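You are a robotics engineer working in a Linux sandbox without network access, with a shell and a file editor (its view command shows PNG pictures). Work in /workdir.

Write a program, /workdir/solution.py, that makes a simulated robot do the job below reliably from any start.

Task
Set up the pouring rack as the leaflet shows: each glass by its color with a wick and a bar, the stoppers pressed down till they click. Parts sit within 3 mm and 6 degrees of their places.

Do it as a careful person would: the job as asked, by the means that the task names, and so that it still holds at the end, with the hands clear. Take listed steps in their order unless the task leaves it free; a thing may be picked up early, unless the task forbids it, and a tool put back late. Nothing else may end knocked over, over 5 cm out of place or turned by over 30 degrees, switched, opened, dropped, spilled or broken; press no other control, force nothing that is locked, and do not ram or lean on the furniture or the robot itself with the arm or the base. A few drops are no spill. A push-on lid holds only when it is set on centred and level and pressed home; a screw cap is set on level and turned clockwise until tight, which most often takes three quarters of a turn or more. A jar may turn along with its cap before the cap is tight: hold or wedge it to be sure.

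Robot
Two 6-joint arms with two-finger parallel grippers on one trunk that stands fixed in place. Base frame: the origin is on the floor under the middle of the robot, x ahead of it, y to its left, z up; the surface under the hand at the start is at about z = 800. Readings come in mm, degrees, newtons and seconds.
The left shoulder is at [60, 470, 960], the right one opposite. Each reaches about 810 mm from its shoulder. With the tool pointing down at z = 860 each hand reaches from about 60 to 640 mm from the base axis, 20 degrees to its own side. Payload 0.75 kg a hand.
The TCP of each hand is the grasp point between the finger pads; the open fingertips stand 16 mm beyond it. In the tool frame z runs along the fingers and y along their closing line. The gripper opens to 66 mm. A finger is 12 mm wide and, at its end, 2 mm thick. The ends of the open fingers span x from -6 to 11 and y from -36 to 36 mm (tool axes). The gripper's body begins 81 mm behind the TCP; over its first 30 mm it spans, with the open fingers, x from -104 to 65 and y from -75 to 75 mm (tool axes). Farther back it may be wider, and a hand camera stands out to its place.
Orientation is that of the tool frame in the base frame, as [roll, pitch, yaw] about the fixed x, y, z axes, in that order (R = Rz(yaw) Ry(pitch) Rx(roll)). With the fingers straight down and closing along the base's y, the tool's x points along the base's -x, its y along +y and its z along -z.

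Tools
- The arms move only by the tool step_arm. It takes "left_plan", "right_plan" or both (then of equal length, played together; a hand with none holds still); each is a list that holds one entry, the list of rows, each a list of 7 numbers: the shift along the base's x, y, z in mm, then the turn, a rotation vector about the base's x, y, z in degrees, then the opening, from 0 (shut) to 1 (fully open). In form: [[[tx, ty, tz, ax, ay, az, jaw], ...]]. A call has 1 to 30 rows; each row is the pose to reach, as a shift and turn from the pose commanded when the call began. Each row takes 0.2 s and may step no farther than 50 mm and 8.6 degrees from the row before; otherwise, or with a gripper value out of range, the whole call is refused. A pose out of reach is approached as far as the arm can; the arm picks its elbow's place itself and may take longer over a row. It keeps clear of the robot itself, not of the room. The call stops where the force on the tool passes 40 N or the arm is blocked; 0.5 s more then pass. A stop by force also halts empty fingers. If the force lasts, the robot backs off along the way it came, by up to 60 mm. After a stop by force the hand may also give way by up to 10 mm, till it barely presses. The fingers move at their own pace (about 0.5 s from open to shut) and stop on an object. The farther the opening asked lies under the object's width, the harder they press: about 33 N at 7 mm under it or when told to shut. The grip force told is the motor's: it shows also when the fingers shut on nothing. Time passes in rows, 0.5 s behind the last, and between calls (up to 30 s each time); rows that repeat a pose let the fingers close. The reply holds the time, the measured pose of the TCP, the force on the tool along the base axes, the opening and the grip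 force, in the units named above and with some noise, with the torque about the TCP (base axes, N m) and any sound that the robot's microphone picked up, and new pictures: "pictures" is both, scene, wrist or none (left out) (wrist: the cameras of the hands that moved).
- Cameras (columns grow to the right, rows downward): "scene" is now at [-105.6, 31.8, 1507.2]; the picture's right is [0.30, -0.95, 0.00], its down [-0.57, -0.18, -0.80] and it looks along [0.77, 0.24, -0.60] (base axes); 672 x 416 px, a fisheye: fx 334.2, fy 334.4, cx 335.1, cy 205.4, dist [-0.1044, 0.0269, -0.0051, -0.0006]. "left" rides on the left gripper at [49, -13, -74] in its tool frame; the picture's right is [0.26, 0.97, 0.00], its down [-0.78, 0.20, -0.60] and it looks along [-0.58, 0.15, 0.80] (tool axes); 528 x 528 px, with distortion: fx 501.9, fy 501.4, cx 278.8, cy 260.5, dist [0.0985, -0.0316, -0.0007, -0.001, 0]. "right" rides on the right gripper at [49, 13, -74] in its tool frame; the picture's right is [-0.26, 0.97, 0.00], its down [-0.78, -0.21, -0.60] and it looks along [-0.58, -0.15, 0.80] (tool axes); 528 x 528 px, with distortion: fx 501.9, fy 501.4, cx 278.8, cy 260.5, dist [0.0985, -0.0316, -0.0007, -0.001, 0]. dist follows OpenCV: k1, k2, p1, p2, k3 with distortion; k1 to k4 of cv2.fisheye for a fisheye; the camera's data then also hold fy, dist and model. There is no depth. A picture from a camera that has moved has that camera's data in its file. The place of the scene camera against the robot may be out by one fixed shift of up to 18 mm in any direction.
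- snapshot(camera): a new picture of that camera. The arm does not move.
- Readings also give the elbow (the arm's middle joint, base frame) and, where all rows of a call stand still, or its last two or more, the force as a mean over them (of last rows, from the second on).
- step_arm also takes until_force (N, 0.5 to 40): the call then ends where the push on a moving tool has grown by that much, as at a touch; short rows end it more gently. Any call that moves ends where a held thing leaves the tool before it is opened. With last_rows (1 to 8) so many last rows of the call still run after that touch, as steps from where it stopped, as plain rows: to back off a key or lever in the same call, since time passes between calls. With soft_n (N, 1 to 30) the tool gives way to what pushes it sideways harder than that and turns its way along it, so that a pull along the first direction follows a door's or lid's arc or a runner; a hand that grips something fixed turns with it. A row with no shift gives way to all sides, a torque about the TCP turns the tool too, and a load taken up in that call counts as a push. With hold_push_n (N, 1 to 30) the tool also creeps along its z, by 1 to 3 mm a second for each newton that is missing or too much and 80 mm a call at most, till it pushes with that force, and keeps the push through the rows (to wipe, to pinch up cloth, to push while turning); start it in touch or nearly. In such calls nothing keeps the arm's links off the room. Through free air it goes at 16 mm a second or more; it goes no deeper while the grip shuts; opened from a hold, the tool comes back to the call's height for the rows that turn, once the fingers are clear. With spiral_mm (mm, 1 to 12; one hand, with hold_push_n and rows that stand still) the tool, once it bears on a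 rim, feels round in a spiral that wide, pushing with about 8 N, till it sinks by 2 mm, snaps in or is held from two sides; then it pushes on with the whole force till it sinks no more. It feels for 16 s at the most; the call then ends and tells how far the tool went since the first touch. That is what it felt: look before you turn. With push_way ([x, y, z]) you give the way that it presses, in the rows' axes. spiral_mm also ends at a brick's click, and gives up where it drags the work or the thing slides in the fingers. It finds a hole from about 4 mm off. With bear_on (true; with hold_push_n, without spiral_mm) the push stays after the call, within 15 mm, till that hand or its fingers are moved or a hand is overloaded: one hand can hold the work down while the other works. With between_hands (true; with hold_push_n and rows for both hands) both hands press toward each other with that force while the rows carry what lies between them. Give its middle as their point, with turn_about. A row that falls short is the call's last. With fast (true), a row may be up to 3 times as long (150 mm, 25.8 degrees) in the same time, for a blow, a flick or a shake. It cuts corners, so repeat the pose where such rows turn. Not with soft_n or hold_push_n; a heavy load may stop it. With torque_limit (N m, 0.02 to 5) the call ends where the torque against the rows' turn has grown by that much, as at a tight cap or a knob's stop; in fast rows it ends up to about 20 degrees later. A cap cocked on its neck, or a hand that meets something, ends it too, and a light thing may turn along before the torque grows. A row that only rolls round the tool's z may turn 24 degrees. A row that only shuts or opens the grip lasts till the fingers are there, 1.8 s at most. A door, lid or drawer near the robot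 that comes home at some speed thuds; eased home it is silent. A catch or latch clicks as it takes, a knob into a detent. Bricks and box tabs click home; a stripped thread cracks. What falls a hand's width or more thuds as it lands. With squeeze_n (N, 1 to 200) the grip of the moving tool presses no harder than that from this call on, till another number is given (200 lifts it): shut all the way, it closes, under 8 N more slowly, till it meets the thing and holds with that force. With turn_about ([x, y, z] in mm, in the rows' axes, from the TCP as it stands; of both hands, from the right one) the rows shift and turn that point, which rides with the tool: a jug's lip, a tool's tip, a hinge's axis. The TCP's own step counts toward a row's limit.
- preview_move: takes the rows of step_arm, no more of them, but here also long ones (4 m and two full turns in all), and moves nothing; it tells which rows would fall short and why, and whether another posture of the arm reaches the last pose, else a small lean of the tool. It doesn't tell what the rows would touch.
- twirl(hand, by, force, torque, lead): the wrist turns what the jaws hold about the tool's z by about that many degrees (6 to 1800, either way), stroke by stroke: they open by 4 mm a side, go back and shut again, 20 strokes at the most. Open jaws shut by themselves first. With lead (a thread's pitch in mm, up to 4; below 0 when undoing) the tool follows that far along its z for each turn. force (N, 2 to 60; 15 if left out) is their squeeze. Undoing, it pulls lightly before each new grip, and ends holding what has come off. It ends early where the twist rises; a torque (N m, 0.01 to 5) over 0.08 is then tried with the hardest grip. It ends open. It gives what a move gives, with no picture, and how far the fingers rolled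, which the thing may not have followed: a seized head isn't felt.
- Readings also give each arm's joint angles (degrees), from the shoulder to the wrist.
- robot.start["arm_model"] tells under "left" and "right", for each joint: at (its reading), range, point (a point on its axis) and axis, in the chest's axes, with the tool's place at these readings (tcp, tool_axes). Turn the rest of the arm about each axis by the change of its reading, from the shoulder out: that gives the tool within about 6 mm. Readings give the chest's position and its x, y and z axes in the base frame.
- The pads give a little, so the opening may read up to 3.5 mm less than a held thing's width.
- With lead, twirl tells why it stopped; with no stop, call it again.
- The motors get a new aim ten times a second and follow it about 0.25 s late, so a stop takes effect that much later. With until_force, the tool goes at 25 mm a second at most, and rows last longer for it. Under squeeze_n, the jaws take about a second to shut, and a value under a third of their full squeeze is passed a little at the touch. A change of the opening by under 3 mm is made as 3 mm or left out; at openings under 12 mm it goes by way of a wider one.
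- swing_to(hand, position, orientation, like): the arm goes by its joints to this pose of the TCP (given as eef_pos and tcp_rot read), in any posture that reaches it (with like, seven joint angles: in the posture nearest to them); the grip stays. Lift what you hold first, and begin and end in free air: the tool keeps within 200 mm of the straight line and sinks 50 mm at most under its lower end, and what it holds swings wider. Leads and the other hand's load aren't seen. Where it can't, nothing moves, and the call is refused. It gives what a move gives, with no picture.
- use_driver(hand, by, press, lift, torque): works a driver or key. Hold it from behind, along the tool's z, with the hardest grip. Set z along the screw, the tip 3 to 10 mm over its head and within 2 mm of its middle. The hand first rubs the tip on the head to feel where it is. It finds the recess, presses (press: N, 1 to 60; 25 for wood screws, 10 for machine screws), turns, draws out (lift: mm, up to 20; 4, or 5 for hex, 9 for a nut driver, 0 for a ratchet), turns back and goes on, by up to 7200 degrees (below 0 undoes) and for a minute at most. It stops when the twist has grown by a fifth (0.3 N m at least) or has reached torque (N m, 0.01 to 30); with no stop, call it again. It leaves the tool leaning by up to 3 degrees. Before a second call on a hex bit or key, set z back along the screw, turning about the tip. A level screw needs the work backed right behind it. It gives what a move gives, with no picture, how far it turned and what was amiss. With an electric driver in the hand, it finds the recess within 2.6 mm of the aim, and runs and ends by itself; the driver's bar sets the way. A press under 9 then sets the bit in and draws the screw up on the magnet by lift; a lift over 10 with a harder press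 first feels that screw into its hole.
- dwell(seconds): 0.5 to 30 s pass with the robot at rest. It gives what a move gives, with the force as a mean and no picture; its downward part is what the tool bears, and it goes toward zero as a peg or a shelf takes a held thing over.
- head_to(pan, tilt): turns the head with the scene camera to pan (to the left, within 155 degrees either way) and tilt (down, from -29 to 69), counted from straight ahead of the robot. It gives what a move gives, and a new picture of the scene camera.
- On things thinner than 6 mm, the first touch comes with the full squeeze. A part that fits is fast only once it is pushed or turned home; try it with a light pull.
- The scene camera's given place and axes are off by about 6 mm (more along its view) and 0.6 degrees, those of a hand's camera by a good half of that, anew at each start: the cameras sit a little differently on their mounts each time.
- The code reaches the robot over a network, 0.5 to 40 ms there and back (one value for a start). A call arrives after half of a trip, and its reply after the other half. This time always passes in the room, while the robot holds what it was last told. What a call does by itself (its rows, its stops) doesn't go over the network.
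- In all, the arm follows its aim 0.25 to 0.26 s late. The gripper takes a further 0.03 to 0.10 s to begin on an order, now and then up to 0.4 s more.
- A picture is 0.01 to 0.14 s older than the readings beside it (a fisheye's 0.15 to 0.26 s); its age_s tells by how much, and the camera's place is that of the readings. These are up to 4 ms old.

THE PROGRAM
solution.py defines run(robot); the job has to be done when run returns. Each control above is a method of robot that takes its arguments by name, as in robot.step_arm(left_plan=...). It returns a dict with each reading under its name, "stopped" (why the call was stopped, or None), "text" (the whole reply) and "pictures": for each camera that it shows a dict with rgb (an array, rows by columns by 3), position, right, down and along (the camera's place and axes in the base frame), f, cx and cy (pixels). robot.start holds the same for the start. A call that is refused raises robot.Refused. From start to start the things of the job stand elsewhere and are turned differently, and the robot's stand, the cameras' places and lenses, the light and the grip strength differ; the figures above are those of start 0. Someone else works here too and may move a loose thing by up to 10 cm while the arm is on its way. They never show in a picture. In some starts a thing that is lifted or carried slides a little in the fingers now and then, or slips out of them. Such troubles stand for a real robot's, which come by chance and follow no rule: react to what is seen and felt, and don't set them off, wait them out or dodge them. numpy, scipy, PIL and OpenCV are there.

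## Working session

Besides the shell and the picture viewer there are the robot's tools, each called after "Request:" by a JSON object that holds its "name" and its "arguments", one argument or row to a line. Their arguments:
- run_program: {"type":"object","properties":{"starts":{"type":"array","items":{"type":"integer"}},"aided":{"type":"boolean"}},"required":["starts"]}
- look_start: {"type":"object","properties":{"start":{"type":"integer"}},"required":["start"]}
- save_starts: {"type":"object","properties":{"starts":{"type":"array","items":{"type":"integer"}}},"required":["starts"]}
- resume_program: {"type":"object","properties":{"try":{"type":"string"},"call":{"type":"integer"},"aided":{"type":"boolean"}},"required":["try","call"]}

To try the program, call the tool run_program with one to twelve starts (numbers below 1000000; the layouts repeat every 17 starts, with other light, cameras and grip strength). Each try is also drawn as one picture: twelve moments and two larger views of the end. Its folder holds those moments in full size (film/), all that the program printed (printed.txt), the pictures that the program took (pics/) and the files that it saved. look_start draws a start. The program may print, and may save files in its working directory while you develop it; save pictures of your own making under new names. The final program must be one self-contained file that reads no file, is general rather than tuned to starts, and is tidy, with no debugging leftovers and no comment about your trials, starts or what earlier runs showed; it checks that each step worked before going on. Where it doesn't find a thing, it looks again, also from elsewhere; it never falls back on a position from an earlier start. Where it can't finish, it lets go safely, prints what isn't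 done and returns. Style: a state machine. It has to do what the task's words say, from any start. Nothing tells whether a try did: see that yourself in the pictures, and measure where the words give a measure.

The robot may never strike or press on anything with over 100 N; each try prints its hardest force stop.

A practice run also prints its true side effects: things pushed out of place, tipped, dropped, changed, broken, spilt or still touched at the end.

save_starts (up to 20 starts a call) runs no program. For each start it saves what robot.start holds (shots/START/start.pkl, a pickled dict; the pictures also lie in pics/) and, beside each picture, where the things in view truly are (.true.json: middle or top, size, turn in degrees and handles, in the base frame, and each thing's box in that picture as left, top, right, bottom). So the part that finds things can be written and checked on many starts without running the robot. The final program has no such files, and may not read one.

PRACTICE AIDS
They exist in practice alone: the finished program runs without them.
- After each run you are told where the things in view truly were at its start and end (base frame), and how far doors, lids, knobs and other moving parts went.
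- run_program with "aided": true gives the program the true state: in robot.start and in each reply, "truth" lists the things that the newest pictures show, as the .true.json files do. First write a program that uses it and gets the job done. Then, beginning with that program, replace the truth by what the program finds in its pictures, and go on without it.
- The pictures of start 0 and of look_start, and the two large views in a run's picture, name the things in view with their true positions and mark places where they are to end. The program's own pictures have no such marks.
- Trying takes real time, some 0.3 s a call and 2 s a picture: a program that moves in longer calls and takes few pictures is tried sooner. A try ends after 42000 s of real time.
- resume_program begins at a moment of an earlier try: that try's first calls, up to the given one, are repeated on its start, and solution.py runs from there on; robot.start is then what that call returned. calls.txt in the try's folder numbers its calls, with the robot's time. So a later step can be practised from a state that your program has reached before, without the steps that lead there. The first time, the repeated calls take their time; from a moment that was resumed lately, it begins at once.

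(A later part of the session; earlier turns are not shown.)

```bash
cd /workdir && cat src/50_bench.py src/55_find.py
```

```text
# ------------------------------------------------------------------------------------- the bench

class Part:
    """A part where it was last seen, and the place in the rack that it fills, if any."""

    def __init__(self, kind, T):
        self.kind, self.shape, self.pose = kind, kind.shape, T
        self.colour = self.seat = self.place = None
        self.held = False

    @property
    def centre(self):
        return apply(self.pose, self.shape.centre[None])[0]

    def __str__(self):
        return f"{self.seat + ' ' if self.seat else ''}{self.kind.name}"


class Place:
    """Where a part belongs, in the rack's frame, and the place that it rests on."""

    def __init__(self, kind, seat, height, below=None):
        self.kind, self.seat, self.below = kind, seat, below
        self.local = upright([*SEATS.get(seat, (0, 0)), RACK_FLOOR + height], 90)
        self.part = None

    def under(self, kind):
        """The place of that kind in its seat, at or below it."""
        return self if self.kind is kind else self.below.under(kind)

    def __str__(self):
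        return f"{self.kind.name} of the {self.seat} seat" if self.seat else self.kind.name


def leaflet_steps():
    """The places that each of the leaflet's steps fills."""
    steps, below = [], {}
    for kind, height in ((GLASS, 0), (WICK, GLASS_FLOOR), (BAR, RIM - BAR_FEET),
                         (STOPPER, RIM - BAR_FEET + BAR_HEIGHT)):
        below = {seat: Place(kind, seat, height, below.get(seat)) for seat in SEATS}
        steps.append(list(below.values()))
    return steps + [[Place(MARKER, None, 0)]]


class Bench:
    """What is known to stand on the table."""

    def __init__(self):
        self.rack = self.leaflet = None
        self.mats, self.parts, self.lost, self.dots = [], [], [], {}
        self.written_off = Counter()

    def missing(self):
        """How many parts of each kind are still to be found."""
        return Counter({kind: kind.count for kind in KINDS}) - Counter(part.kind for part in self.parts) - self.written_off

    def loose(self):
        return [part for part in self.parts if not part.place and not part.held]

    def lose(self, part):
        self.parts.remove(part)
        self.lost.append(part)

    def on_rack(self, part):
        return self.level(apply(part.pose, part.shape.skin)).max() == TABLE + RACK_TOP

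    def solids(self, *but):
        """The shapes, with poses, that may hide something."""
        things = [(part.shape, part.pose) for part in self.parts if part not in but and not part.held]
        if self.rack is not None and RACK not in but:
            things.append((RACK, self.rack))
        return things + [(HOLDER, mat @ HOLDER_ON_MAT) for mat in self.mats[1:]]

    def obstacles(self, *but):
        things = [(UNSEEN if self.missing() else TABLETOP, pose(TABLE * Z)), *self.solids(*but)]
        return things + [(MAT, mat) for mat in self.mats] + [(BACKGROUND, self.leaflet)] * (self.leaflet is not None)

    def level(self, points):
        """The height of the table, mat or rack under some points."""
        points = points * [1, 1, 0] + (TABLE + 1) * Z
        slabs = [(RACK, self.rack, RACK_TOP), *((MAT, mat, MAT_THICKNESS) for mat in self.mats)]
        return TABLE + np.max([top * (shape.distance(apply(inv(T), points)) < 0) for shape, T, top in slabs], 0)

    def rested(self, part):
        """The pose to grip a part at: not sunk in what it rests on, and if it lies and is round, with y level."""
        skin, lying = apply(part.pose, part.shape.skin), part.kind.round and 10 < tilt(part.pose) < 170
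        sunk = np.clip((self.level(skin) - skin[:, 2]).max() - 0.6, 0, 4) * (not self.on_rack(part))
        return shifted(part.pose, sunk * Z) @ upright(np.zeros(3), heading(part.pose[2, :2]) * lying)

    def free_spots(self, part):
        """Flat spots on and between the mats, and the room round each."""
        corners = np.vstack([apply(mat, MAT.solids[0].corners) for mat in self.mats])
        spots = np.mgrid[200:650:10, -700:700:10, TABLE + 4:TABLE + 5].reshape(3, -1).T
        spots = spots[Hull(corners + (corners - corners.mean(0)) * [0, 0, 9]).distance(spots) < -22]
        spots[:, 2] = self.level(spots)
        radius = norm(part.shape.skin[:, :2], axis=1).max()
        rim = about(Z, np.arange(0, 360, 30))[..., 0] * (radius + 8)
        spots = spots[(self.level((spots[:, None] + rim).reshape(-1, 3)).reshape(-1, 12) == spots[:, 2:]).all(1)]
        room = np.min([shape.distance(apply(inv(T), spots + 10 * Z)) for shape, T in self.solids(part)], 0) - radius
        free = (room > 14) & (spots[:, 2] < TABLE + RACK_TOP)
        return spots[free], room[free]


def crowding(tools, bodies, things):
    """How close some shapes on the tool come to the things at each tool pose; infinite where it is too close.

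    Each body is a shape, its pose in the tool frame and the least gap that it needs.
    """
    costs, poses = np.zeros(tools.shape[:-2]).ravel(), tools.reshape(-1, 4, 4)
    for (shape, T, least), (other, where) in itertools.product(bodies, things):
        left = np.flatnonzero(np.isfinite(costs))
        room = (shape.gap(inv(where) @ poses[left] @ T, other, least + 15) - least) / 3.5
        costs[left] += np.where(room < 0, np.inf, 2 * np.exp(-abs(room)) - 2 * np.exp(-15 / 3.5))
    return costs.reshape(tools.shape[:-2])


# ------------------------------------------------------------------------------- finding things

def find_rack(view, centre, reach, yaws, levels=(TABLE,), spread=(4, 4, 8, 0.1, 0.1, 3)):
    guess = scan(view, RACK, levels, centre, reach, yaws, step=3)[0][1]
    return Fit(RACK, guess, doubt(spread), [view])


def find_mat(view, centre):
    """The mat near a point: roughly by its green, then by its edges."""
    ground = np.moveaxis(np.mgrid[-280:281:5, -340:341:5, 0:1], 0, -1)[:, :, 0] + [*centre, TABLE]
    red, green, _ = np.moveaxis(sample(view.shade, view.project(ground)), -1, 0)
    share = cv2.blur(np.clip(green - red, -0.1, 0.1), (64, 41))[20:-20, 32:-32]
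    centre = ground[20:-20, 32:-32][np.unravel_index(share.argmax(), share.shape)]
    return Fit(MAT, scan(view, MAT, [TABLE], centre, 21, range(-20, 21, 2), step=3)[0][1],
               doubt([4, 4, 0.1, 0.1, 0.1, 2]), [view])


def unsure(kind, T, shift, lean, turn, pivot=None):
    """The covariance of a resting part that may be off by a shift, and lean or be turned about a point of it."""
    frame = pose(kind.shape.centre if pivot is None else pivot, T[:3, :3].T)
    return doubt([shift, shift, min(shift, 3), lean, lean, 0 if kind.round and tilt(T) < 10 else turn], frame)


def showing(views, shape, T, things, share=0.5):
    return [view for view in views if view.shows(view.pose, apply(T, shape.skin[::3]), things).mean() > share]


def colour(views, points, things):
    colours = np.vstack([view.colours(points, things) for view in views])
    return np.median(colours, 0) if len(colours) else np.full(3, np.nan)


def hints(bench, views, kind, rests):
    """Poses, best first, at which the views may show a part of this kind on the table, a mat or the rack."""
    found, height = [], TABLE + MAT_THICKNESS
    for view, rest in itertools.product(views, rests):
        eye, axis = view.pose[:3, 3], view.pose[:3, 2]
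        yaws = np.arange(0, 360 if 45 < tilt(rest) < 135 else 1 if kind.round else 180, 7.5)
        centre = eye + axis * (height + 25 - eye[2]) / min(axis[2], -0.5)
        for score, T in scan(view, kind.shape, [height], centre, 180, yaws, rest, count=8):
            sight = apply(T, kind.shape.centre[None])[0] - eye
            T = shifted(T, sight * (bench.level(T[None, :3, 3])[0] - height) / sight[2])
            behind = BACKGROUND.distance(apply(inv(bench.leaflet), T[None, :3, 3] + 5 * Z))[0] < -5
            if not behind and (not kind.tint or kind.tint(*colour([view], apply(T, kind.swatch), ()))):
                found.append((score, T))
    return [T for _, T in sorted(found, key=lambda hint: -hint[0])]


def merit(bench, kind, fit, things):
    """How well a fit shows such a part.

    The marker's edges are faint. A wick has to differ from what is on either side of it.
    A stopper has to be red all over, and not sunk in what it rests on.
    """
    if kind is WICK and fit.matched:
        stick = apply(fit.pose, np.outer(np.arange(12, 90, 3), Z))
        return min(fit.matched, np.mean(np.concatenate([view.ridge(stick, 4, things) for view in fit.views])) - 0.05)
    if kind is not STOPPER or not fit.matched:
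        return fit.matched + 0.12 * (kind is MARKER)
    colours = np.vstack([view.colours(apply(fit.pose, kind.swatch), things) for view in fit.views])
    sunk = bench.level(fit.pose[None, :3, 3])[0] - apply(fit.pose, kind.shape.skin)[:, 2].min()
    return fit.matched + kind.tint(*colours.T).sum() / (len(colours) + 1) - 0.8 - 0.03 * np.clip(sunk - 1.5, 0, 3)


def best_fit(bench, kind, T, views, things):
    """The best match near a pose and its merit, allowing for a glass that leans and a stopper that has fallen over."""
    guesses = [(T, unsure(kind, T, 3, 5, 5))]
    if kind is GLASS:
        guesses.append((T, unsure(kind, T, 3, 12, 5, RIM * Z)))
    if kind is STOPPER:
        centre = apply(T, kind.shape.centre[None])[0]
        for rest, yaw in itertools.product(kind.rests, range(0, 360, 45)):
            if yaw == 0 or rest is kind.rests[1]:
                guess = upright(centre - 7.7 * Z, yaw) @ rest
                guesses.append((guess, unsure(kind, guess, 3, 3, 15)))
    fits = [Fit(kind.shape, guess, prior, views, things) for guess, prior in guesses]
    best = max(fits, key=lambda fit: merit(bench, kind, fit, things)).pose
    fit = Fit(kind.shape, best, unsure(kind, best, 1.5, 3, 5), views, things)
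    return fit.pose, merit(bench, kind, fit, things)


def discover(bench, views, kind, rests):
    """Adds to the bench such missing parts of a kind as the views show."""
    tried, things = [], bench.solids()
    for T in [part.pose for part in bench.lost if part.kind is kind] + hints(bench, views, kind, rests):
        if not bench.missing()[kind] or len(tried) > 30:
            return
        taken = any(norm(apply(where, shape.centre[None]) - apply(T, kind.shape.centre[None])) < 13
                    for shape, where in things)
        if taken or any(norm((T - other)[:3, 3]) < 10 and (T[:3, 2] @ other[:3, 2]) > 0.9 for other in tried):
            continue
        tried.append(T)
        seen = showing(views, kind.shape, T, things)
        if len(seen) < 2:
            continue
        T, sure = best_fit(bench, kind, T, seen, things)
        overlap = min(kind.shape.gap(inv(where) @ T[None], shape, 5)[0] for shape, where in things) < -3.5
        if sure > 0.64 and not overlap:
            part = Part(kind, T)
            part.colour = colour(seen, apply(T, kind.swatch), things) if kind is GLASS else None
            bench.parts.append(part)
            things = bench.solids()


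def take_stock(bench, views):
    """Brings the bench's loose parts up to date with some views; tells whether any had moved."""
    moved = False
    for part in bench.loose():
        things, before = bench.solids(part), part.centre
        if seen := showing(views, part.shape, part.pose, things, 0.7):
            fit = Fit(part.shape, part.pose, unsure(part.kind, part.pose, 3, 3, 4), seen, things)
            if fit.worst < 0.3:
                bench.lose(part)
                moved = True
            elif len(seen) > 1 and fit.matched > 0.55:
                part.pose = fit.pose
                moved |= norm(part.centre - before) > 6
    for rests in (slice(1), slice(1, None)):
        for kind in bench.missing():
            discover(bench, views, kind, kind.rests[rests])
    glasses = [part for part in bench.parts if part.kind is GLASS and not part.seat]
    seats = [seat for seat in SEATS if all(part.seat != seat for part in bench.parts)]
    if glasses:
        hues, dots = (np.diff(np.log(np.array(colours) + 10)) for colours in
                      ([glass.colour for glass in glasses], [bench.dots[seat] for seat in seats]))
        for i, j in zip(*linear_sum_assignment(norm(hues[:, None] - dots, axis=-1) ** 2)):
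            glasses[i].seat = seats[j]
    return moved
```

```bash
cd /workdir && cat src/60_plan.py
```

```text
# ---------------------------------------------------------------------------------- planning

class Move:
    """One carry: an arm takes a part by a grip and sets it down at a pose, which may be a place in the rack."""

    def __init__(self, arm, part, grip, turn, to, place):
        self.arm, self.part, self.grip, self.turn, self.to, self.place = arm, part, grip, turn, to, place
        self.attempts = 0


class Planner:
    """Chooses grips, ways and viewpoints that are within the arms' reach and clear of the things."""

    RELAY = 2.5

    def __init__(self, bench, arms):
        self.bench, self.arms = bench, arms
        self.setbacks = Counter()

    def rate(self, arm, part, T, holds, grip):
        """The cost of having the part at T, for each of its like turns and each of some tool poses in its frame."""
        tools = (T @ part.kind.turns)[:, None] @ holds
        q = arm.cal.joints(tools)
        slant = arm.kin.way_down(q) * 18
        costs = np.maximum(arm.strain(q), arm.strain(arm.cal.joints(shifted(tools, slant + 45 * Z))))
        things, left = self.bench.obstacles(part), np.isfinite(costs)
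        costs[left] += 0.2 * crowding(tools[left], [(fingers(round(grip.width)), np.eye(4), 0.3)], things)
        bodies = [(HAND, np.eye(4), 7), (fingers(round(grip.opening)), np.eye(4), 1.2)]
        for shift, weight in ((0 * slant, 0.5), (slant, 0.5), (slant + 25 * Z, 0.3), (0 * slant + 35 * Z, 0.3)):
            left = np.isfinite(costs)
            costs[left] += weight * crowding(shifted(tools, shift)[left], bodies, [(part.shape, T), *things])
        return costs

    def table(self, part, T):
        """The costs of having the part at T, by arm, like turn and grip."""
        grips = part.kind.grips
        costs = np.zeros((len(self.arms), len(part.kind.turns), len(grips)))
        for opening in {grip.opening for grip in grips}:
            which = [i for i, grip in enumerate(grips) if grip.opening == opening]
            for row, arm in zip(costs, self.arms):
                row[:, which] = self.rate(arm, part, T, np.array([grips[i].pose for i in which]), grips[which[0]])
        return costs

    def source(self, part):
        part.pose = self.bench.rested(part)
        setbacks = [[self.setbacks[part, arm, grip] for grip in part.kind.grips] for arm in self.arms]
        return self.table(part, part.pose) + np.array(setbacks)[:, None]

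    def target(self, part, place):
        faults = [[grip.fault + self.setbacks[place, arm, grip] for grip in part.kind.grips] for arm in self.arms]
        return self.table(part, self.bench.rack @ place.local).min(1) + faults

    def relays(self, part):
        """Poses to put a part down at on its way: first those that both arms reach, then roomy ones."""
        spots, room = self.bench.free_spots(part)
        reach = np.array([norm((spots - arm.kin.shoulder)[:, :2], axis=1) for arm in self.arms])
        near = reach[np.argmin([norm(part.centre - arm.kin.shoulder) for arm in self.arms])]
        for costs in (reach.max(0) - np.minimum(room, 50), abs(near - 430) / 3 - np.minimum(room, 110)):
            for _ in range(min(4, len(spots))):
                spot = spots[costs.argmin()]
                costs = costs + 1e3 * (norm(spots - spot, axis=1) < 35)
                for rest in part.kind.rests[:1 + (tilt(part.pose) > 25)]:
                    spun = part.kind.round and tilt(rest) < 45
                    for yaw in range(0, 1 if spun else 360 if tilt(rest) > 45 else 180, 45):
                        yield upright(spot, yaw) @ rest

    def first_move(self, part, source, targets):
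        """The first move on the cheapest way to one of some places (with their costs), by relays if need be."""
        stops = [(self.bench.rack @ place.local, place, costs, 0.0) for place, costs in targets]
        if min((source.min(1) + costs).min() for _, costs in targets) > self.RELAY + 3:
            relays = [(T, self.table(part, T).min(1)) for T in self.relays(part)]
            for _ in range(2):
                onward = np.min([costs + rest for _, _, costs, rest in stops], 0)
                stops += [(T, None, costs, (costs + onward).min() + self.RELAY) for T, costs in relays]
        totals = np.array([source + costs[:, None] + rest for _, _, costs, rest in stops])
        stop, arm, turn, grip = np.unravel_index(totals.argmin(), totals.shape)
        if np.isfinite(totals.min()):
            return Move(self.arms[arm], part, part.kind.grips[grip], part.kind.turns[turn], *stops[stop][:2])

    def next_move(self, parts, places):
        """A move toward filling one of the places with one of the parts; the hardest places come first."""
        sources = [self.source(part) for part in parts]
        targets = [self.target(parts[0], place) for place in places]
        costs = np.array([[min((source.min(1) + target).min(), 2 * self.RELAY + source.min() + target.min(), 50)
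                           if part.seat in (None, place.seat) else 1e3 for target, place in zip(targets, places)]
                          for source, part in zip(sources, parts)])
        pairs = zip(*linear_sum_assignment(costs))
        for i, j in sorted(pairs, key=lambda pair: sources[pair[0]].min() - 0.5 * min(targets[pair[1]].min(), 9)):
            if move := self.first_move(parts[i], sources[i], [(places[j], targets[j])]):
                return move

    def aside(self, part):
        """A move that takes a part out of the way."""
        source = self.source(part)
        for T in reversed(list(self.relays(part))):
            totals = source + self.table(part, T).min(1)[:, None]
            arm, turn, grip = np.unravel_index(totals.argmin(), totals.shape)
            if np.isfinite(totals.min()) and norm(T[:3, 3] - part.pose[:3, 3]) > 50:
                return Move(self.arms[arm], part, part.kind.grips[grip], part.kind.turns[turn], T, None)

    def clearing(self, parts, places):
        """A move that takes aside the part that keeps all of some parts from their places."""
        for other in sorted(self.bench.loose(), key=lambda other: min(norm(other.centre - part.centre) for part in parts)):
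            other.held = True
            helps = other not in parts and self.next_move(parts, places)
            other.held = False
            if helps and (move := self.aside(other)):
                return move

    def like_turn(self, move, T):
        """Of the poses like T, the best one at which to set down the part as it is held; or None."""
        costs = self.rate(move.arm, move.part, T, inv(move.arm.hold)[None], move.grip)[:, 0]
        return T @ move.part.kind.turns[costs.argmin()] if np.isfinite(costs.min()) else None

    def bodies(self, arm, least):
        shapes = [(HAND, np.eye(4)), (fingers(round(arm.width)), np.eye(4)), *arm.load]
        return [(shape, T, least) for shape, T in shapes]

    def unease(self, arm, tools, least):
        """The cost of tool poses in free air."""
        costs = arm.strain(arm.cal.joints(tools))
        left = np.isfinite(costs)
        costs[left] += 0.5 * crowding(tools[left], self.bodies(arm, least), self.bench.obstacles())
        return costs

    def way(self, arm, T):
        """Joint readings that lead straight up, over the things and straight down to a tool pose; or None."""
        things, heights = self.bench.obstacles(), np.array([0, 30, 60, 100, 150, 210.0])
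        ups, downs = (np.array([end, *arm.raised(end, heights[1:])]) for end in (arm.tool, T))
        for i, j in sorted(itertools.product(range(len(heights)), repeat=2), key=lambda pair: heights[list(pair)].sum()):
            start, end = arm.cal.joints(ups[i]), arm.cal.joints(downs[j])
            tools = arm.cal.tool(np.linspace(start, end, int(abs(end - start).max() / 1.5) + 2))
            far = np.min([norm(tools[:, :3, 3] - stop[:3, 3], axis=1) for stop in (arm.tool, T)], 0) > 70
            if all(np.isfinite(crowding(poses, self.bodies(arm, least), things)).all()
                   for poses, least in ((tools[far], 24), (tools[~far], 8))):
                return [*arm.straight(*ups[:i + 1], step=16), *arm.swing(start, end),
                        *arm.straight(*downs[j::-1], step=16)]

    def vantages(self, arm, around, points, things):
        """Two tool poses above `around` that show some points well, from different sides; the nearer one last."""
        offsets = np.mgrid[-44:45:22, -44:45:22, 25:126:25].reshape(3, -1).T
        tools = shifted(around, offsets)
        costs = self.unease(arm, tools, 9) + norm(offsets, axis=1) / 45
        tools, costs = tools[np.isfinite(costs)], costs[np.isfinite(costs)]
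        if len(tools) < 2:
            return []
        cameras, points = tools @ arm.cal.mount(), points[::len(points) // 50 + 1]
        shown = Lens(arm.picture, arm.riders).shows(cameras, points, things, border=25).mean(1)
        costs += 6 * (1 - shown / max(shown.max(), 0.01))
        sights = unit(cameras[:, :3, 3] - points.mean(0))
        parallax = np.degrees(norm(sights[:, None] - sights, axis=-1))
        pairs = 1.3 * costs + costs[:, None] + 4 * np.exp(-(parallax / 13) ** 2)
        return tools[list(np.unravel_index(pairs.argmin(), pairs.shape))]

    def outlooks(self, arm, aim, distances, leans):
        """Tool poses that have a point in the upper, free half of the picture; their postures and costs."""
        distance, lean, azimuth = np.array(list(itertools.product(distances, leans, range(0, 360, 15)))).T
        R, camera = pointing(azimuth, lean), arm.cal.mount()
        tools = pose(aim - np.einsum("nij,nj->ni", R, apply(camera, np.outer(distance, [0, -0.17, 1]))), R)
        costs = self.unease(arm, tools, 20)
        left = np.isfinite(costs)
        return tools[left], arm.cal.joints(tools[left]), costs[left]

    def rack_views(self, arm, count):
        """Postures, as unlike as may be, from which the arm sees the rack; in a handy order."""
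        aim = self.bench.rack[:3, 3] + RACK_TOP * Z
        _, q, costs = self.outlooks(arm, aim, (210, 250, 300), (-20, -5, 10, 25, 40))
        q, chosen = q[costs < max(2, np.median(costs))], [arm.q]
        for _ in range(count):
            chosen.append(q[norm((q[:, None] - chosen) / [1, 1, 1, 1.3, 1, 3], axis=-1).min(1).argmax()])
        return in_order(arm, chosen[1:])

    def tour(self, arm, spots):
        """Tool poses from which all that stands on these spots is seen twice."""
        aims = spots[np.linspace(0, len(spots) - 1, 14).astype(int)]
        tools, q, costs = map(np.concatenate, zip(*(self.outlooks(arm, aim, (300, 350), (0, 18, 35)) for aim in aims)))
        cameras, points = tools @ arm.cal.mount(), np.vstack([spots, spots + 70 * Z])
        shown = Lens(arm.picture, arm.riders).shows(cameras, points, border=25)
        shown &= norm(points - cameras[:, None, :3, 3], axis=-1) < 400
        wanted, chosen = np.full(len(points), 2), []
        while len(q) and len(chosen) < 12:
            gains = shown @ np.maximum(wanted, 0) / (1 + 0.15 * costs)
            best = gains.argmax()
            if gains[best] < 0.04 * len(points):
                break
            chosen.append(q[best])
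            wanted -= shown[best]
            shown[norm(cameras[:, :3, 3] - cameras[best, :3, 3], axis=1) < 60] = False
        return [arm.cal.tool(posture) for posture in in_order(arm, chosen)]


def in_order(arm, postures):
    """The postures, each followed by the nearest of those left."""
    ordered, left = [arm.q], list(postures)
    while left:
        ordered.append(left.pop(np.argmin([(abs(q - ordered[-1]) / arm.PACE).max() for q in left])))
    return np.array(ordered[1:])
```

```bash
cd /workdir && cat src/70_job.py; cat dev.py rec.py
```

```text
# ------------------------------------------------------------------------------------- the job

class Job:
    """The state machine. Each state is a method that returns the next one; Trouble leads to `recover`."""

    PATIENCE = 30
    GOOD_SHIFT, GOOD_TURN = 2.4, 4.5

    def __init__(self, robot):
        self.robot = robot
        self.arms = [Arm(robot, side) for side in ("left", "right")]
        self.bench, self.steps = Bench(), leaflet_steps()
        self.planner = Planner(self.bench, self.arms)
        self.arm = self.move = self.failed = None
        self.troubles = self.decisions = 0

    def run(self):
        state = self.overview
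        while state:
            try:
                state = state()
            except Trouble as trouble:
                print(f"{state.__name__}: {trouble}")
                self.failed, self.troubles = state, self.troubles + 1
                state = self.recover if self.troubles < self.PATIENCE + 5 and state != self.finish else None
        undone = [str(place) for step in self.steps for place in step if not place.part]
        print("Not done: " + ", ".join(undone) if undone else "The rack is set up.")

    # ---- moving and looking

    def travel(self, T):
        if not (way := self.planner.way(self.arm, T)):
            raise Trouble(f"the {self.arm.side} arm has no free way")
        self.arm.follow(way)

    def use(self, arm):
        """Parks the arm that was at work, unless it goes on."""
        if self.arm and self.arm is not arm:
            self.travel(self.arm.parking)
        self.arm = arm

    def looks_from(self, tools):
        """The views from those of some tool poses that there is a way to."""
        for T in tools:
            if way := self.planner.way(self.arm, T):
                self.arm.follow(way)
                yield self.arm.look()

    def look_at(self, points, around, *but):
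        """Two close views of some points, from above the tool pose `around`."""
        views = list(self.looks_from(self.planner.vantages(self.arm, around, points, self.bench.solids(*but))))
        if len(views) < 2:
            raise Trouble(f"the {self.arm.side} arm has no place to look from")
        return views

    def look_over(self, arm, spots):
        self.use(arm)
        arm.grip(FULL_OPENING)
        return list(self.looks_from(self.planner.tour(arm, spots)))

    def refit(self, part, views, shift, lean):
        """Looks for a part of the rack near where it was last seen."""
        fit = Fit(part.shape, part.pose, unsure(part.kind, part.pose, shift, lean, 4), views, self.bench.solids(part))
        if fit.matched > 0.45:
            part.pose = fit.pose
        return fit.matched > 0.45

    def steer(self, point, target, leeway):
        """Brings a point of the held part down on a target, and checks by a look that it is there."""
        arm, move = self.arm, self.move
        self.travel(pose(target + 30 * Z, move.to[:3, :3]) @ pose(-point) @ inv(arm.hold))
        for _ in range(5):
            hold = arm.hold
            arm.close_in(arm.held(point), target, (move.to @ inv(hold))[:3, :3], 18)
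            arm.look()
            if norm(untwist(inv(hold) @ arm.hold)) > 7:
                raise Trouble(f"the {arm.part} has slid in the fingers")
            if norm(arm.off(arm.held(point), target)[:2]) < leeway:
                return
        raise Trouble(f"the {arm.part} does not come over its place")

    # ---- states

    def overview(self):
        """Finds the rack, the mats and the leaflet with the head's camera."""
        for arm in (*self.arms, None):
            self.use(arm)
        for pan, tilt_ in ((0, 48), (-12, 54), (12, 42)):
            picture = self.robot.head_to(pan=pan, tilt=tilt_)["pictures"]["scene"]
            view = View(picture, camera_pose(picture))
            rack = find_rack(view, (400, -40), 240, range(0, 360, 4))
            view.pose[2, 3] += TABLE - rack.pose[2, 3]
            mats = [find_mat(view, rack.pose[:2, 3] + [0, side * 300]) for side in (1, -1)]
            leaflet = Fit(LEAFLET, shifted(mats[1].pose, [130, 25, 0]), doubt([15, 25, 0.1, 0.1, 1, 4]), [view])
            if min(fit.matched for fit in (rack, *mats, leaflet)) > 0.5:
                self.bench.rack, self.bench.leaflet, *self.bench.mats = (
                    upright([*fit.pose[:2, 3], TABLE], heading(fit.pose[:3, 0])) for fit in (rack, leaflet, *mats))
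                return self.calibrate
        raise Trouble("the rack and the mats are not found")

    def calibrate(self):
        """Each arm learns from pictures of the rack where its tool truly is. They show the dots' colours, too."""
        rack = self.bench.rack
        for arm in reversed(self.arms):
            self.use(arm)
            views = []
            for view in self.looks_from(map(arm.cal.tool, self.planner.rack_views(arm, 12))):
                doubtful = 1 + 4 * (len(arm.cal.sightings) < 3)
                fit = find_rack(view, rack[:2, 3], 15 * doubtful, heading(rack[:3, 0]) + np.arange(-6, 7, 3),
                                TABLE + np.arange(-doubtful, doubtful + 1) * 7, (4, 4, 6, 2, 2, 2))
                if fit.matched > 0.55:
                    arm.cal.add(arm.q, rack, inv(view.pose) @ fit.pose, fit.covariance)
                    view.pose = rack @ inv(fit.pose) @ view.pose
                    views.append(view)
            if len(views) < 7:
                raise Trouble(f"the {arm.side} hand's camera does not show the rack")
        self.bench.dots = {seat: colour(views, apply(rack, ring(np.r_[at, RACK_TOP], 4, 2)[:, :3]), ())
                           for seat, at in DOTS.items()}
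        return self.survey

    def survey(self):
        """Looks over both mats for the parts."""
        mats, views = self.bench.mats, []
        for i, arm in enumerate(self.arms):
            tour = self.look_over(arm, apply(mats[i], np.mgrid[-160:161:40, -220:221:40, 4:5].reshape(3, -1).T))
            mats[i] = Fit(MAT, mats[i], doubt([4, 4, 1, 0.2, 0.2, 1]), tour).pose
            views += tour
        take_stock(self.bench, views)
        return self.choose

    def search(self):
        """Looks for missing parts, in ever wider rounds; gives them up after that."""
        bench = self.bench
        areas = [(mat[:3, 3], 280) for mat in bench.mats] + [(bench.rack[:3, 3], 220)]
        if bench.lost:
            areas.sort(key=lambda area: norm(area[0] - bench.lost[-1].centre))
        for centre, radius in [(part.centre, 130) for part in bench.lost] + areas:
            grid = np.mgrid[-1:1:11j, -1:1:11j, 0:1].reshape(3, -1).T
            spots = np.r_[centre[:2], TABLE + 4] + radius * grid[norm(grid, axis=1) < 1.1]
            arm = min(self.arms, key=lambda arm: norm(centre - arm.kin.shoulder))
            take_stock(bench, self.look_over(arm, spots))
            if not bench.missing():
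                break
        bench.written_off += bench.missing()
        return self.choose

    def choose(self):
        """Decides on the next move, in the leaflet's order. What lies amiss on the rack comes first."""
        bench, planner, self.move = self.bench, self.planner, None
        if bench.missing():
            return self.search
        bench.lost.clear()
        places = next(filter(None, ([place for place in step if not place.part] for step in self.steps)), None)
        self.decisions += 1
        if not places or self.decisions > 3 * self.PATIENCE:
            return self.finish
        parts = [part for part in bench.loose() if part.kind is places[0].kind]
        for part in sorted(filter(bench.on_rack, bench.loose()), key=lambda part: -part.centre[2]):
            self.move = self.move or (part in parts and planner.next_move([part], places)) or planner.aside(part)
        if parts and not self.move:
            self.move = planner.next_move(parts, places) or planner.clearing(parts, places)
        return self.locate if self.move else self.finish

    def locate(self):
        """Looks closely at the part, and sees whether anything has been moved."""
        move, part = self.move, self.move.part
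        self.use(move.arm)
        move.arm.grip(FULL_OPENING)
        views = self.look_at(apply(part.pose, part.shape.skin), part.pose @ move.turn @ move.grip.pose, part)
        return self.choose if take_stock(self.bench, views) else self.pick

    def pick(self):
        """Takes a last look at the part, grips it, lifts it and checks that it is in the fingers."""
        arm, part, grip, things = self.arm, self.move.part, self.move.grip, self.bench.solids(self.move.part)
        T = self.bench.rested(part) @ self.move.turn @ grip.pose
        arm.grip(grip.opening)
        self.travel(shifted(T, 40 * Z))
        if views := showing([arm.look()], part.shape, part.pose, things, 0.3):
            fit = Fit(part.shape, part.pose, unsure(part.kind, part.pose, 1.5, 1, 2), views, things)
            if fit.matched < 0.4 or norm((fit.pose - part.pose)[:2, 3]) > 4:
                self.bench.lose(part)
                return self.choose
        tips = apply(T, FINGERTIPS[None])[0]
        for leeway in (1.8, 2.2, 3.5):
            arm.close_in(FINGERTIPS, tips, T[:3, :3], 18)
            if norm(arm.off(FINGERTIPS, tips)) < leeway:
                break
        else:
            raise Trouble(f"the fingers do not get to the {part}")
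        arm.grip(0)
        if not grip.fits(arm.width):
            raise Trouble(f"the fingers shut to {arm.width} mm on the {part}")
        arm.part, part.held = part, True
        arm.hold = arm.taken = inv(grip.pose @ twist(untwist(inv(T) @ arm.tool) * [1, 0, 1, 0, 1, 0]))
        arm.sounds.clear()
        arm.rise(50 if self.bench.on_rack(part) else 35)
        arm.look()
        return self.carry

    def carry(self):
        """Takes the part to above its place, and measures that anew by the rack or by the seat's glass."""
        arm, move, bench = self.arm, self.move, self.bench
        kind, place = arm.part.kind, move.place
        if (T := self.planner.like_turn(move, move.to)) is None:
            return self.put_down
        move.to = T
        if not place:
            return self.insert
        around = shifted(T @ inv(arm.hold), kind.start * Z)
        if place.below:
            glass = place.under(GLASS).part
            points = np.vstack([ring(RIM * Z, 25, 8)[:, :3], np.outer(np.arange(70, 106 if kind is not WICK else 0), Z)])
            views = self.look_at(apply(glass.pose, points), around, glass, place.under(WICK).part)
            if not self.refit(glass, views, 1.5, 0.3):
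                raise Trouble(f"the {glass} is not seen in the rack")
            move.to[:3, 3] = apply(glass.pose, (place.local[2, 3] - RACK_FLOOR) * Z[None])[0]
        else:
            points = ring((RACK_TOP - RACK_FLOOR) * Z, 25 if place.seat else 6, 2)[:, :3]
            views = self.look_at(apply(T, points), around, RACK)
            fit = Fit(RACK, bench.rack, doubt([2, 2, 1, 0.1, 0.1, 0.5]), views, bench.solids(RACK))
            if fit.matched < 0.45:
                raise Trouble("the rack is not seen")
            move.to[:3, 3] = (fit.pose @ place.local)[:3, 3]
        if kind.mouth is None:
            return self.insert
        if not self.refit(place.under(WICK).part, views, 1, 1.5):
            raise Trouble(f"the {place.under(WICK)} is not seen")
        return self.thread

    def thread(self):
        """Sets the hole of a bar or a stopper on the wick's tip and slides it down."""
        arm, move, kind = self.arm, self.move, self.arm.part.kind
        tip = apply(move.place.under(WICK).part.pose, WICK_LENGTH * Z[None])[0]
        self.steer(kind.mouth, tip + 2 * Z, kind.leeway)
        arm.lower(arm.held(kind.mouth), tip - 9 * Z)
        if arm.off(arm.held(kind.mouth), tip)[2] < 5:
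            raise Trouble(f"the {arm.part} does not go on the wick")
        arm.close_in(arm.held(0 * Z), move.to[:3, 3] + kind.entry * Z, (move.to @ inv(arm.hold))[:3, :3], 15)
        return self.seat

    def insert(self):
        """Brings the part to just above where it engages."""
        kind, move = self.arm.part.kind, self.move
        entry, leeway = (kind.entry, kind.leeway) if move.place else (4, 4)
        self.steer(0 * Z, move.to[:3, 3] + entry * Z, leeway)
        return self.seat

    def seat(self):
        """Lowers the part the last of the way; feels for the hole where it catches; presses a stopper till it clicks."""
        arm, move, free = self.arm, self.move, self.arm.force

        def left():
            return -arm.off(arm.held(0 * Z), move.to[:3, 3])[2]

        arm.lower(arm.held(0 * Z), move.to[:3, 3])
        if move.place and arm.part.kind is STOPPER:
            arm.press(33, free, lambda: "snap" in arm.sounds)
            arm.let_up(free)
            if "snap" not in arm.sounds:
                raise Trouble("the stopper does not click")
            return self.release
        arm.press(4, free, lambda: left() < 2)
        if left() > 2.5 and move.place and arm.part.kind in (GLASS, MARKER):
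            arm.feel_in()
        arm.let_up(free)
        if left() > 2.5:
            arm.look()
        if left() > (3 if move.place and arm.part.kind is not WICK else 7):
            raise Trouble(f"the {arm.part} stops {left():.0f} mm above its place")
        return self.release

    def release(self):
        arm, part = self.arm, self.arm.part
        part.pose, part.held, arm.part = arm.tool @ arm.hold, False, None
        arm.grip(self.move.grip.opening)
        arm.rise(45)
        arm.grip(FULL_OPENING)
        return self.verify if self.move.place else self.choose

    def verify(self):
        """Checks that the part stays in its place, and that a bar is on its wick."""
        move, part, place = self.move, self.move.part, self.move.place
        views = self.look_at(apply(move.to, part.shape.skin), move.to @ inv(self.arm.hold), part)
        part.pose = move.to
        if not self.refit(part, views, 2, 3):
            self.bench.lose(part)
            raise Trouble(f"the {place} is not seen in its place")
        error = untwist(pose(-part.shape.centre) @ inv(move.to) @ part.pose @ pose(part.shape.centre))
        if norm(error[:3]) > self.GOOD_SHIFT or norm(error[3:]) > self.GOOD_TURN:
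            raise Trouble(f"the {place} is off by {norm(error[:3]):.1f} mm and {norm(error[3:]):.1f} degrees")
        if part.kind is BAR:
            wick = place.below.part
            if not self.refit(wick, views, 1, 2) or norm((inv(wick.pose) @ part.pose)[:2, 3]) > 3:
                wick.place = place.below.part = None
                raise Trouble(f"the {place} is not on its wick")
        part.place, place.part = place, part
        return self.choose

    def put_down(self):
        """Finds a free spot for the part in the hand, so that it can be gripped anew."""
        arm, move = self.arm, self.move
        arm.part.pose = arm.tool @ arm.hold
        for T in self.planner.relays(arm.part):
            if (T := self.planner.like_turn(move, T)) is not None:
                move.to, move.place = T, None
                return self.insert
        return self.let_go

    def let_go(self):
        """Lowers the part over the roomiest free spot till it touches, however it is held, and opens the fingers."""
        arm, part = self.arm, self.arm.part
        spots, room = self.bench.free_spots(part)
        spot = spots[np.argmax(np.minimum(room, 90) - abs(norm(spots - arm.kin.shoulder, axis=1) - 450) / 3)]
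        R = about(Z, heading(spot - arm.kin.shoulder) - arm.q[0]) @ arm.tool[:3, :3]
        lowest = min(apply(arm.hold, part.shape.skin), key=lambda point: (R @ point)[2])
        self.travel(pose(spot + 25 * Z - R @ lowest, R))
        arm.lower(lowest, spot - 8 * Z)
        arm.grip(FULL_OPENING)
        return self.recover

    def recover(self):
        """Backs off, sees whether the part is still in the hand, and decides how to go on."""
        arm, move = self.arm, self.move
        if arm and arm.part and not move.grip.fits(arm.width):
            arm.part.pose = arm.tool @ arm.hold
            self.bench.lose(arm.part)
            arm.part = None
        if arm:
            if move and not arm.part and arm.opening < move.grip.opening:
                arm.grip(move.grip.opening)
            arm.rise(45)
        if arm and arm.part:
            move.attempts += 1
            if move.attempts < 3 and self.troubles < self.PATIENCE:
                arm.look()
                return self.carry
            self.planner.setbacks[move.place, arm, move.grip] += 3
            return self.put_down if move.attempts < 5 else self.let_go
        if self.troubles >= (self.PATIENCE if self.bench.parts else 3):
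            return self.finish
        if not self.bench.parts:
            return self.overview
        if move:
            self.planner.setbacks[move.part, arm, move.grip] += 3
        return self.choose

    def finish(self):
        """Takes the hands clear."""
        self.use(None)


def run(robot):
    Job(robot).run()
REPLAY=None
import time,builtins
TRACE=[]
def tr(*a): TRACE.append(' '.join(map(str,a)))
def f1(v): return '['+' '.join('%.1f'%x for x in np.ravel(v))+']'
_look=Arm.look
def look(self):
    n=len(self.robot.log); tk=self.taken
    try: return _look(self)
    finally:
        self.robot.log[n][2].update(cam=self.tool@self.cal.mount(),tool=self.tool,width=self.width,hold=self.hold,held=self.part and self.part.kind.name)
        if self.part: tr('   hold@%d'%n,f1(untwist(self.hold@JOB.move.grip.pose)),'w',self.width,'SLIDE' if self.taken is not tk else '')
Arm.look=look
_fit=Fit.__init__
NAMES={id(RACK):'rack',id(MAT):'mat',id(LEAFLET):'leaflet',**{id(k.shape):k.name for k in KINDS}}
def fit(self,shape,guess,prior,views,things=(),**k):
    _fit(self,shape,guess,prior,views,things,**k); R=JOB.robot
    if R.tag not in('overview','calibrate','survey','search') and not k:
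        d=np.r_[apply(self.pose,shape.centre[None])[0]-apply(guess,shape.centre[None])[0],rotvec(self.pose[:3,:3]@guess[:3,:3].T)]
        tr('     fit',NAMES[id(shape)],len(views),'%.2f/%.2f'%(self.matched,self.worst),f1(d))
        R.log[-1][2].setdefault('fits',[]).append((NAMES[id(shape)],self.pose,self.matched))
Fit.__init__=fit
_ci=Arm.close_in
def close_in(self,point,target,R,height):
    _ci(self,point,target,R,height); tr('   close_in off',f1(self.off(point,target)),'rot',f1(rotvec(self.tool[:3,:3]@R.T)),'F',self.force,'q',self.q.round())
Arm.close_in=close_in
_cmd=Arm.command
def command(self,rows,rest=2,**how):
    try: _cmd(self,rows,rest,**how)
    finally:
        r=self.robot.log[-1][2]; r.update(tool=self.tool,side=self.side)
        if how: tr('   cmd@%d'%(len(self.robot.log)-1),'spiral F',self.force)
        if r.get('heard'): tr('   cmd@%d'%(len(self.robot.log)-1),r.get('heard'),'F',self.force)
Arm.command=command
_low=Arm.lower
def lower(self,point,target):
    F=self.force; _low(self,point,target); tr('   lower off',f1(self.off(point,target)),'dF %.1f'%(self.force-F))
Arm.lower=lower
_add=Calibration.add
def add(self,q,known,seen,cov):
    self.errs=getattr(self,'errs',[])+[norm(untwist(inv(known)@self.tool(q)@self.mount()@seen)[:3])]
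    _add(self,q,known,seen,cov)
Calibration.add=add
def traced(name):
    f=getattr(Job,name)
    def g(self):
        self.robot.tag=name; t=time.process_time(); n=len(self.robot.log); m=self.move
        tr(f'{name}@{n-1}',*([m.part,m.arm.side,'lean',round(np.degrees(np.arctan2(m.grip.pose[0,2],-m.grip.pose[2,2]))),'from',m.part.centre.round(),'tilt',tilt(m.part.pose).round(),'to',m.place or m.to[:3,3].round()] if name=='locate' else []))
        try: return f(self)
        except Trouble as e: tr('TROUBLE',name,len(self.robot.log)-1,e); raise
        finally:
            self.robot.log[-1][2]['bench']=dict(rack=self.bench.rack,mats=list(self.bench.mats),leaflet=self.bench.leaflet,parts=[(p.kind.name,p.pose,p.seat) for p in self.bench.parts if not p.held],placed=[bool(p.place) for p in self.bench.parts if not p.held])
            self.robot.log[-1][2]['cal']={a.side:a.cal.params for a in self.arms}
            if name=='calibrate': tr('  ',*[f1(getattr(a.cal,'errs',[])) for a in self.arms])
            if time.process_time()-t>8: tr('   cpu %.0f'%(time.process_time()-t))
    g.__name__=name
    setattr(Job,name,g)
for name in 'overview calibrate survey choose locate pick carry thread insert seat click release verify recover search inspect finish put_down let_go relocate'.split():
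    if hasattr(Job,name): traced(name)
def run(robot):
    global JOB
    R=Rec(robot,REPLAY); JOB=Job(R)
    try: JOB.run()
    finally:
        R.save(); open('trace.txt','w').write('\n'.join(TRACE)+'\n'); print('calls',len(R.log),'cpu %.0f'%time.process_time())
import pickle,glob
class Rec:
    """dev: records all replies; replays those of an earlier run up to a call"""
    def __init__(s,robot,replay=None):
        s.robot=robot; s.start=robot.start; s.Refused=robot.Refused; s.tag=''; s.old=[]
        if replay:
            s.old=pickle.load(open(glob.glob(f'/workdir/runs/{replay[0]}*/log.pkl')[0],'rb'))[:replay[1]+1]; s.start=s.old[0][2]
        s.log=[('start',{},dict(s.start),'')]
    def __getattr__(s,name):
        def call(**kw):
            if len(s.log)<len(s.old):
                n,_,r,_=s.old[len(s.log)]; assert n==name,(len(s.log),n,name)
            else: r=getattr(s.robot,name)(**kw)
            s.log.append((name,kw,dict(r),s.tag)); return r
        return call
    def save(s): pickle.dump(s.log,open('log.pkl','wb'))
np.set_printoptions(suppress=True,linewidth=200,precision=2)
```

```bash
cd /workdir && cat tmp/cs.sh tmp/mv.py tmp/v.py tmp/st.py tmp/p1.py; ls runs | tail -20; ls runs/021_start33
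```

```text
#!/bin/bash
# compact trace: one line per move
awk '/^locate/{printf "\n%s",$0} /^TROUBLE|^search|^recover|^inspect|^put_down|^let_go/{printf "\n  !! %s",$0} /close_in off/{printf " c%s,%s,%s",$3,$4,$5} /lower off/{printf " L%s,%s,%s/%s",$3,$4,$5,$7} /cmd@/{printf " %s%s",$2,$4} /^verify/{v=1} v&&/     fit/{printf " V%s:%s,%s,%s,%s,%s,%s",$4,$5,$6,$7,$8,$9,$10; v=0}' $1/trace.txt | sed 's/locate//; s/ of the [a-z]* seat//; s/from \[[^]]*\] //; s/tilt [01].0 //; s/[][]//g'; echo
import sys; sys.path.insert(0,'/workdir'); sys.path.insert(0,'/workdir/tmp')
from dv import *
def show(L,a,b):
    prev={}
    for i,(n,kw,r,t) in enumerate(L[:b+1]):
        if n!='step_arm': continue
        s=r['side']; j=np.array(r[s+'_joint angles'])[[0,1,3,4,5,6]]*([-1,1,1,-1,1,-1] if s=='left' else 1); rows=np.array(kw[s+'_plan'][0])
        if i>=a: print(i,t[:4],len(rows),'cmd',rows[-1,:6].round(1),'got',(r['tool']-prev[s][0])[:3,3].round(1),'dq',(j-prev[s][1]).round(1),'F',np.round(r[s+'_wrist_force'],1),np.round(r.get(s+'_mean force',[0,0,0])[2],1),'z %.1f'%r['tool'][2,3],r.get('heard') or '',r['stopped'] or '')
        prev[s]=r['tool'],j
if __name__=='__main__':
    np.set_printoptions(precision=1)
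    L=load(sys.argv[1])
    for a,b in zip(sys.argv[2::2],sys.argv[3::2]): show(L,int(a),int(b)); print()
"""v.py RUN a b [cols] [size]: the looks between calls a..b with the held part and fits drawn"""
import sys; sys.path.insert(0,'/workdir')
from dv import *
L=load(sys.argv[1]); idx=[]
for tok in sys.argv[2].split(','):
    a,*b=tok.split('-'); idx+=range(int(a),int(b[0] if b else a)+1)
cols=int(sys.argv[3]) if len(sys.argv)>3 else 4; size=int(sys.argv[4]) if len(sys.argv)>4 else 380
ims=[]
for i in idx:
    n,kw,r,t=L[i]
    if 'cam' not in r: continue
    v=view_of(r); items=[]
    if r.get('held'): v.riders=v.riders[:1]; items.append((KIND[r['held']].shape,r['tool']@r['hold']))
    for name,T,m in r.get('fits',[])[-3:]:
        if name=='rack': items.append((RACK,T))
        if name in KIND and name!=r.get('held'): items.append((KIND[name].shape,T))
    if len(sys.argv)>5 and sys.argv[5]=='rack' and all(s is not RACK for s,_ in items): items.append((RACK,[T for x in L[:i+1] for nm,T,m in x[2].get('fits',[]) if nm=='rack'][-1])); v=view_of(r); v.riders=v.riders[:1]
    if len(sys.argv)>5 and sys.argv[5]=='raw': items=[]
    im=cv2.resize(draw(v,items),(size,size),interpolation=cv2.INTER_AREA); cv2.putText(im,f'{i} {t} w{r["width"]}',(4,14),0,.45,(255,255,0),1,cv2.LINE_AA); ims.append(im)
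sheet(ims,'/workdir/tmp/a.png',cols=cols)
"""job_at(run,i): the Job as it stood after call i"""
import sys,os; sys.path.insert(0,'/workdir'); sys.path.insert(0,'/workdir/tmp')
from dv import *
from scipy.optimize import least_squares
class Fake:
    class Refused(Exception): pass
    def __init__(s,start): s.start=start
def cal_params(L,arm):
    for n,kw,r,t in L[::-1]:
        if 'cal' in r: return r['cal'][arm.side]
    rows=[]
    for n,kw,r,t in L:
        if r.get('side')==arm.side and t not in('overview','calibrate') and 'tool' in r:
            arm.read(r); rows.append((arm.q,r['tool']))
    q,T=map(np.array,zip(*rows[::3]))
    p=least_squares(lambda p:np.r_[untwist(inv(T)@arm.cal.tool(q,p)).ravel(),1e-3*p],np.zeros(24)).x
    r=[r for n,kw,r,t in L if 'cam' in r and arm.side in r['pictures'] and t!='calibrate'][-1]
    p[18:]=untwist(inv(arm.cal.nominal_mount)@inv(r['tool'])@r['cam']); return p
def job_at(L,i):
    J=Job(Fake(L[0][2])); b=J.bench
    for arm in J.arms:
        arm.cal.params=cal_params(L,arm)
        arm.read([r for n,kw,r,t in L[:i+1] if arm.side+'_eef_pos' in r][-1]); arm.sounds=[]
    J.arm=[a for a in J.arms if a.side==[r['side'] for n,kw,r,t in L[:i+1] if 'side' in r][-1]][0]
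    B=[r['bench'] for n,kw,r,t in L[:i+1] if 'bench' in r][-1]; b.rack,b.mats,b.leaflet=B['rack'],B['mats'],B['leaflet']
    for (k,T,s),placed in zip(B['parts'],B['placed']):
        p=Part(KIND[k],T); p.seat=s; b.parts.append(p)
        if placed:
            pl=min((pl for st in J.steps for pl in st if pl.kind is p.kind),key=lambda pl:norm((b.rack@pl.local-T)[:3,3])); pl.part=p; p.place=pl
    return J
from st import *
for run in sys.argv[1:]:
    L=load(run); J=job_at(L,len(L)-1); b=J.bench; P=J.planner
    places=next(filter(None,([p for p in st if not p.part] for st in J.steps)))
    print(run,[str(p) for p in places],b.missing(),'rack',b.rack[:3,3])
    for p in b.loose(): print('   ',p,p.pose[:3,3].round(),'tilt',tilt(p.pose).round(),'yaw',heading(p.pose[:3,0]).round())
    for p in b.loose():
        if p.kind is places[0].kind:
            s=P.source(p); print(' source',s.min(1).round(1))
            for pl in places: print(' target',P.target(p,pl).round(1))
            for T in P.relays(p): print('   relay',T[:3,3],round(tilt(T)),P.table(p,T).min((1,2)).round(1))
018_start2
019_start1
019_start13
019_start2
019_start4
019_start6
019_start7
020_start7
021_start19
021_start20
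021_start22
021_start24
021_start25
021_start26
021_start27
021_start28
021_start29
021_start31
021_start32
021_start33
calls.txt
film
film.png
log.pkl
pics
printed.txt
solution.py
trace.txt
```

```bash
cd /workdir && grep -n -A14 "locate@4[23]" runs/021_start33/trace.txt | head -60; python3 tmp/mv.py 021_start33 432 450
```

```text
188:locate@434 bar right lean 12 from [ 402. -369.  814.] tilt 1.0 to bar of the purple seat
189-     fit bar 2 0.80/0.73 [0.7 -0.2 0.7 -0.3 -1.6 0.1]
190-     fit bar 1 0.94/0.94 [0.3 -0.0 -0.5 0.5 -0.4 -0.2]
191-pick@438
192-     fit bar 1 0.81/0.81 [-0.3 0.1 -0.5 0.8 -0.0 0.0]
193-TROUBLE pick 445 the right arm stopped: stopped in row 4 (right hand): the force on the tool passed its limit at 49 N (the readings are from after the stop); the commanded pose is now the measured one
194-recover@445
195-choose@446
196-locate@446 bar right lean 0 from [ 403. -369.  815.] tilt 1.0 to bar of the yellow seat
197-     fit bar 1 0.91/0.91 [0.8 -0.4 -1.0 0.8 -0.0 0.0]
198-     fit bar 2 0.94/0.93 [0.0 0.2 -0.9 0.0 1.4 -0.1]
199-     fit bar 1 0.84/0.84 [0.9 0.1 -0.5 0.8 0.4 0.0]
200-pick@452
201-     fit bar 1 0.82/0.82 [0.1 -0.1 -1.1 -0.3 0.4 0.0]
202-   close_in off [-0.3 -0.4 -0.1] rot [-0.1 -0.3 -0.2] F 1.9 q [ 14.  19. 111.   1.  49.  14.]
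433 veri 6 cmd [66.1 22.7 -4.8 -0.7  0.7  0.4] got [62.4 21.1 -3.4] dq [ -6.1   9.4 -12.8   1.2   2.4  -7.9] F [-2.6 -4.6 -0.6] -0.9 z 941.4  
435 loca 18 cmd [  65.7 -269.9  -91.5   -1.4   -1.7   12.9] got [  64.1 -263.5  -83.5] dq [-40.7 -10.4  34.    6.8 -31.6 -54.7] F [1.  0.8 1.4] 1.6 z 857.9  
437 loca 5 cmd [ 1.4 45.9 -0.4  0.6  0.5  0.3] got [-1.6 39.7 -3.8] dq [ 6.6  2.7 -3.2 -1.   2.3  7.2] F [-2.9 -1.4 -0.1] 0.4 z 854.1  
439 pick 3 cmd [0. 0. 0. 0. 0. 0.] got [0.5 0.3 0.1] dq [ 0.   0.  -0.1  0.   0.   0. ] F [-3.4 -2.1  0.9] -0.0 z 854.2  
440 pick 6 cmd [-45.4 -20.2  16.1  -0.   -2.7   0.1] got [-41.8 -18.2  14.7] dq [  0.  -10.2  10.5  -1.6  -2.6   1.2] F [ 3.5  0.9 -1.1] -0.7 z 868.9  
442 pick 6 cmd [  2.6  -1.3 -32.9  -0.6   0.8  -0. ] got [  4.   -0.8 -27.5] dq [-0.3  4.7  1.4 -1.6 -6.3  1.6] F [ 0.9 -0.6  1.2] 1.6 z 841.4  
443 pick 3 cmd [-3.1 -0.1 -6.7  0.   0.   0. ] got [ 3.4  1.1 -1.3] dq [ 0.   0.2  0.4 -0.7 -2.   0.6] F [ 2.5 -0.8 14. ] 12.7 z 840.0  
444 pick 4 cmd [-8.4 -1.7 -8.8  0.   0.   0. ] got [2.2 0.1 0.7] dq [ 0.  -0.5  1.  -1.2 -2.5  1.4] F [ 5.8 -1.4 28.5] 27.8 z 840.7  
445 pick 5 cmd [-12.2  -2.1 -12.    0.    0.    0. ] got [1.1 0.9 2.5] dq [ 0.  -0.9  1.2 -1.1 -2.4  1.3] F [-3.  -0.1  4.2] 0 z 843.2  stopped in row 4 (right hand): the force on the tool passed its limit at 49 N (the readings are from after the stop); the commanded pose is now the measured one
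446 reco 7 cmd [ 3.8  1.6 52.1  0.4 -1.   0.3] got [ 1.  -0.8 44.8] dq [ 0.  -6.6 -3.7  3.  10.8 -3.1] F [ 0.  -0.5 -3.2] -2.7 z 888.0  
447 loca 3 cmd [0. 0. 0. 0. 0. 0.] got [0.7 0.7 0.8] dq [ 0.  -0.1 -0.1  0.1 -0.1 -0.5] F [ 1.6  1.2 -1.6] -2.4 z 888.7  
448 loca 20 cmd [  6.7 -16.5 -21.7  25.4  10.9 -92.1] got [  5.  -14.4 -16.4] dq [-3.7  6.4 -5.7  4.5  8.2 87.6] F [-3.1  0.   1.8] 0 z 872.4  
449 loca 20 cmd [  3.8 -11.1 -14.7  11.1   8.6 -83.5] got [  3.7 -10.4 -15. ] dq [-3.5  6.3 -5.6  4.2  7.5 78. ] F [-3.2 -0.2  0.4] 0.7 z 857.3  
```

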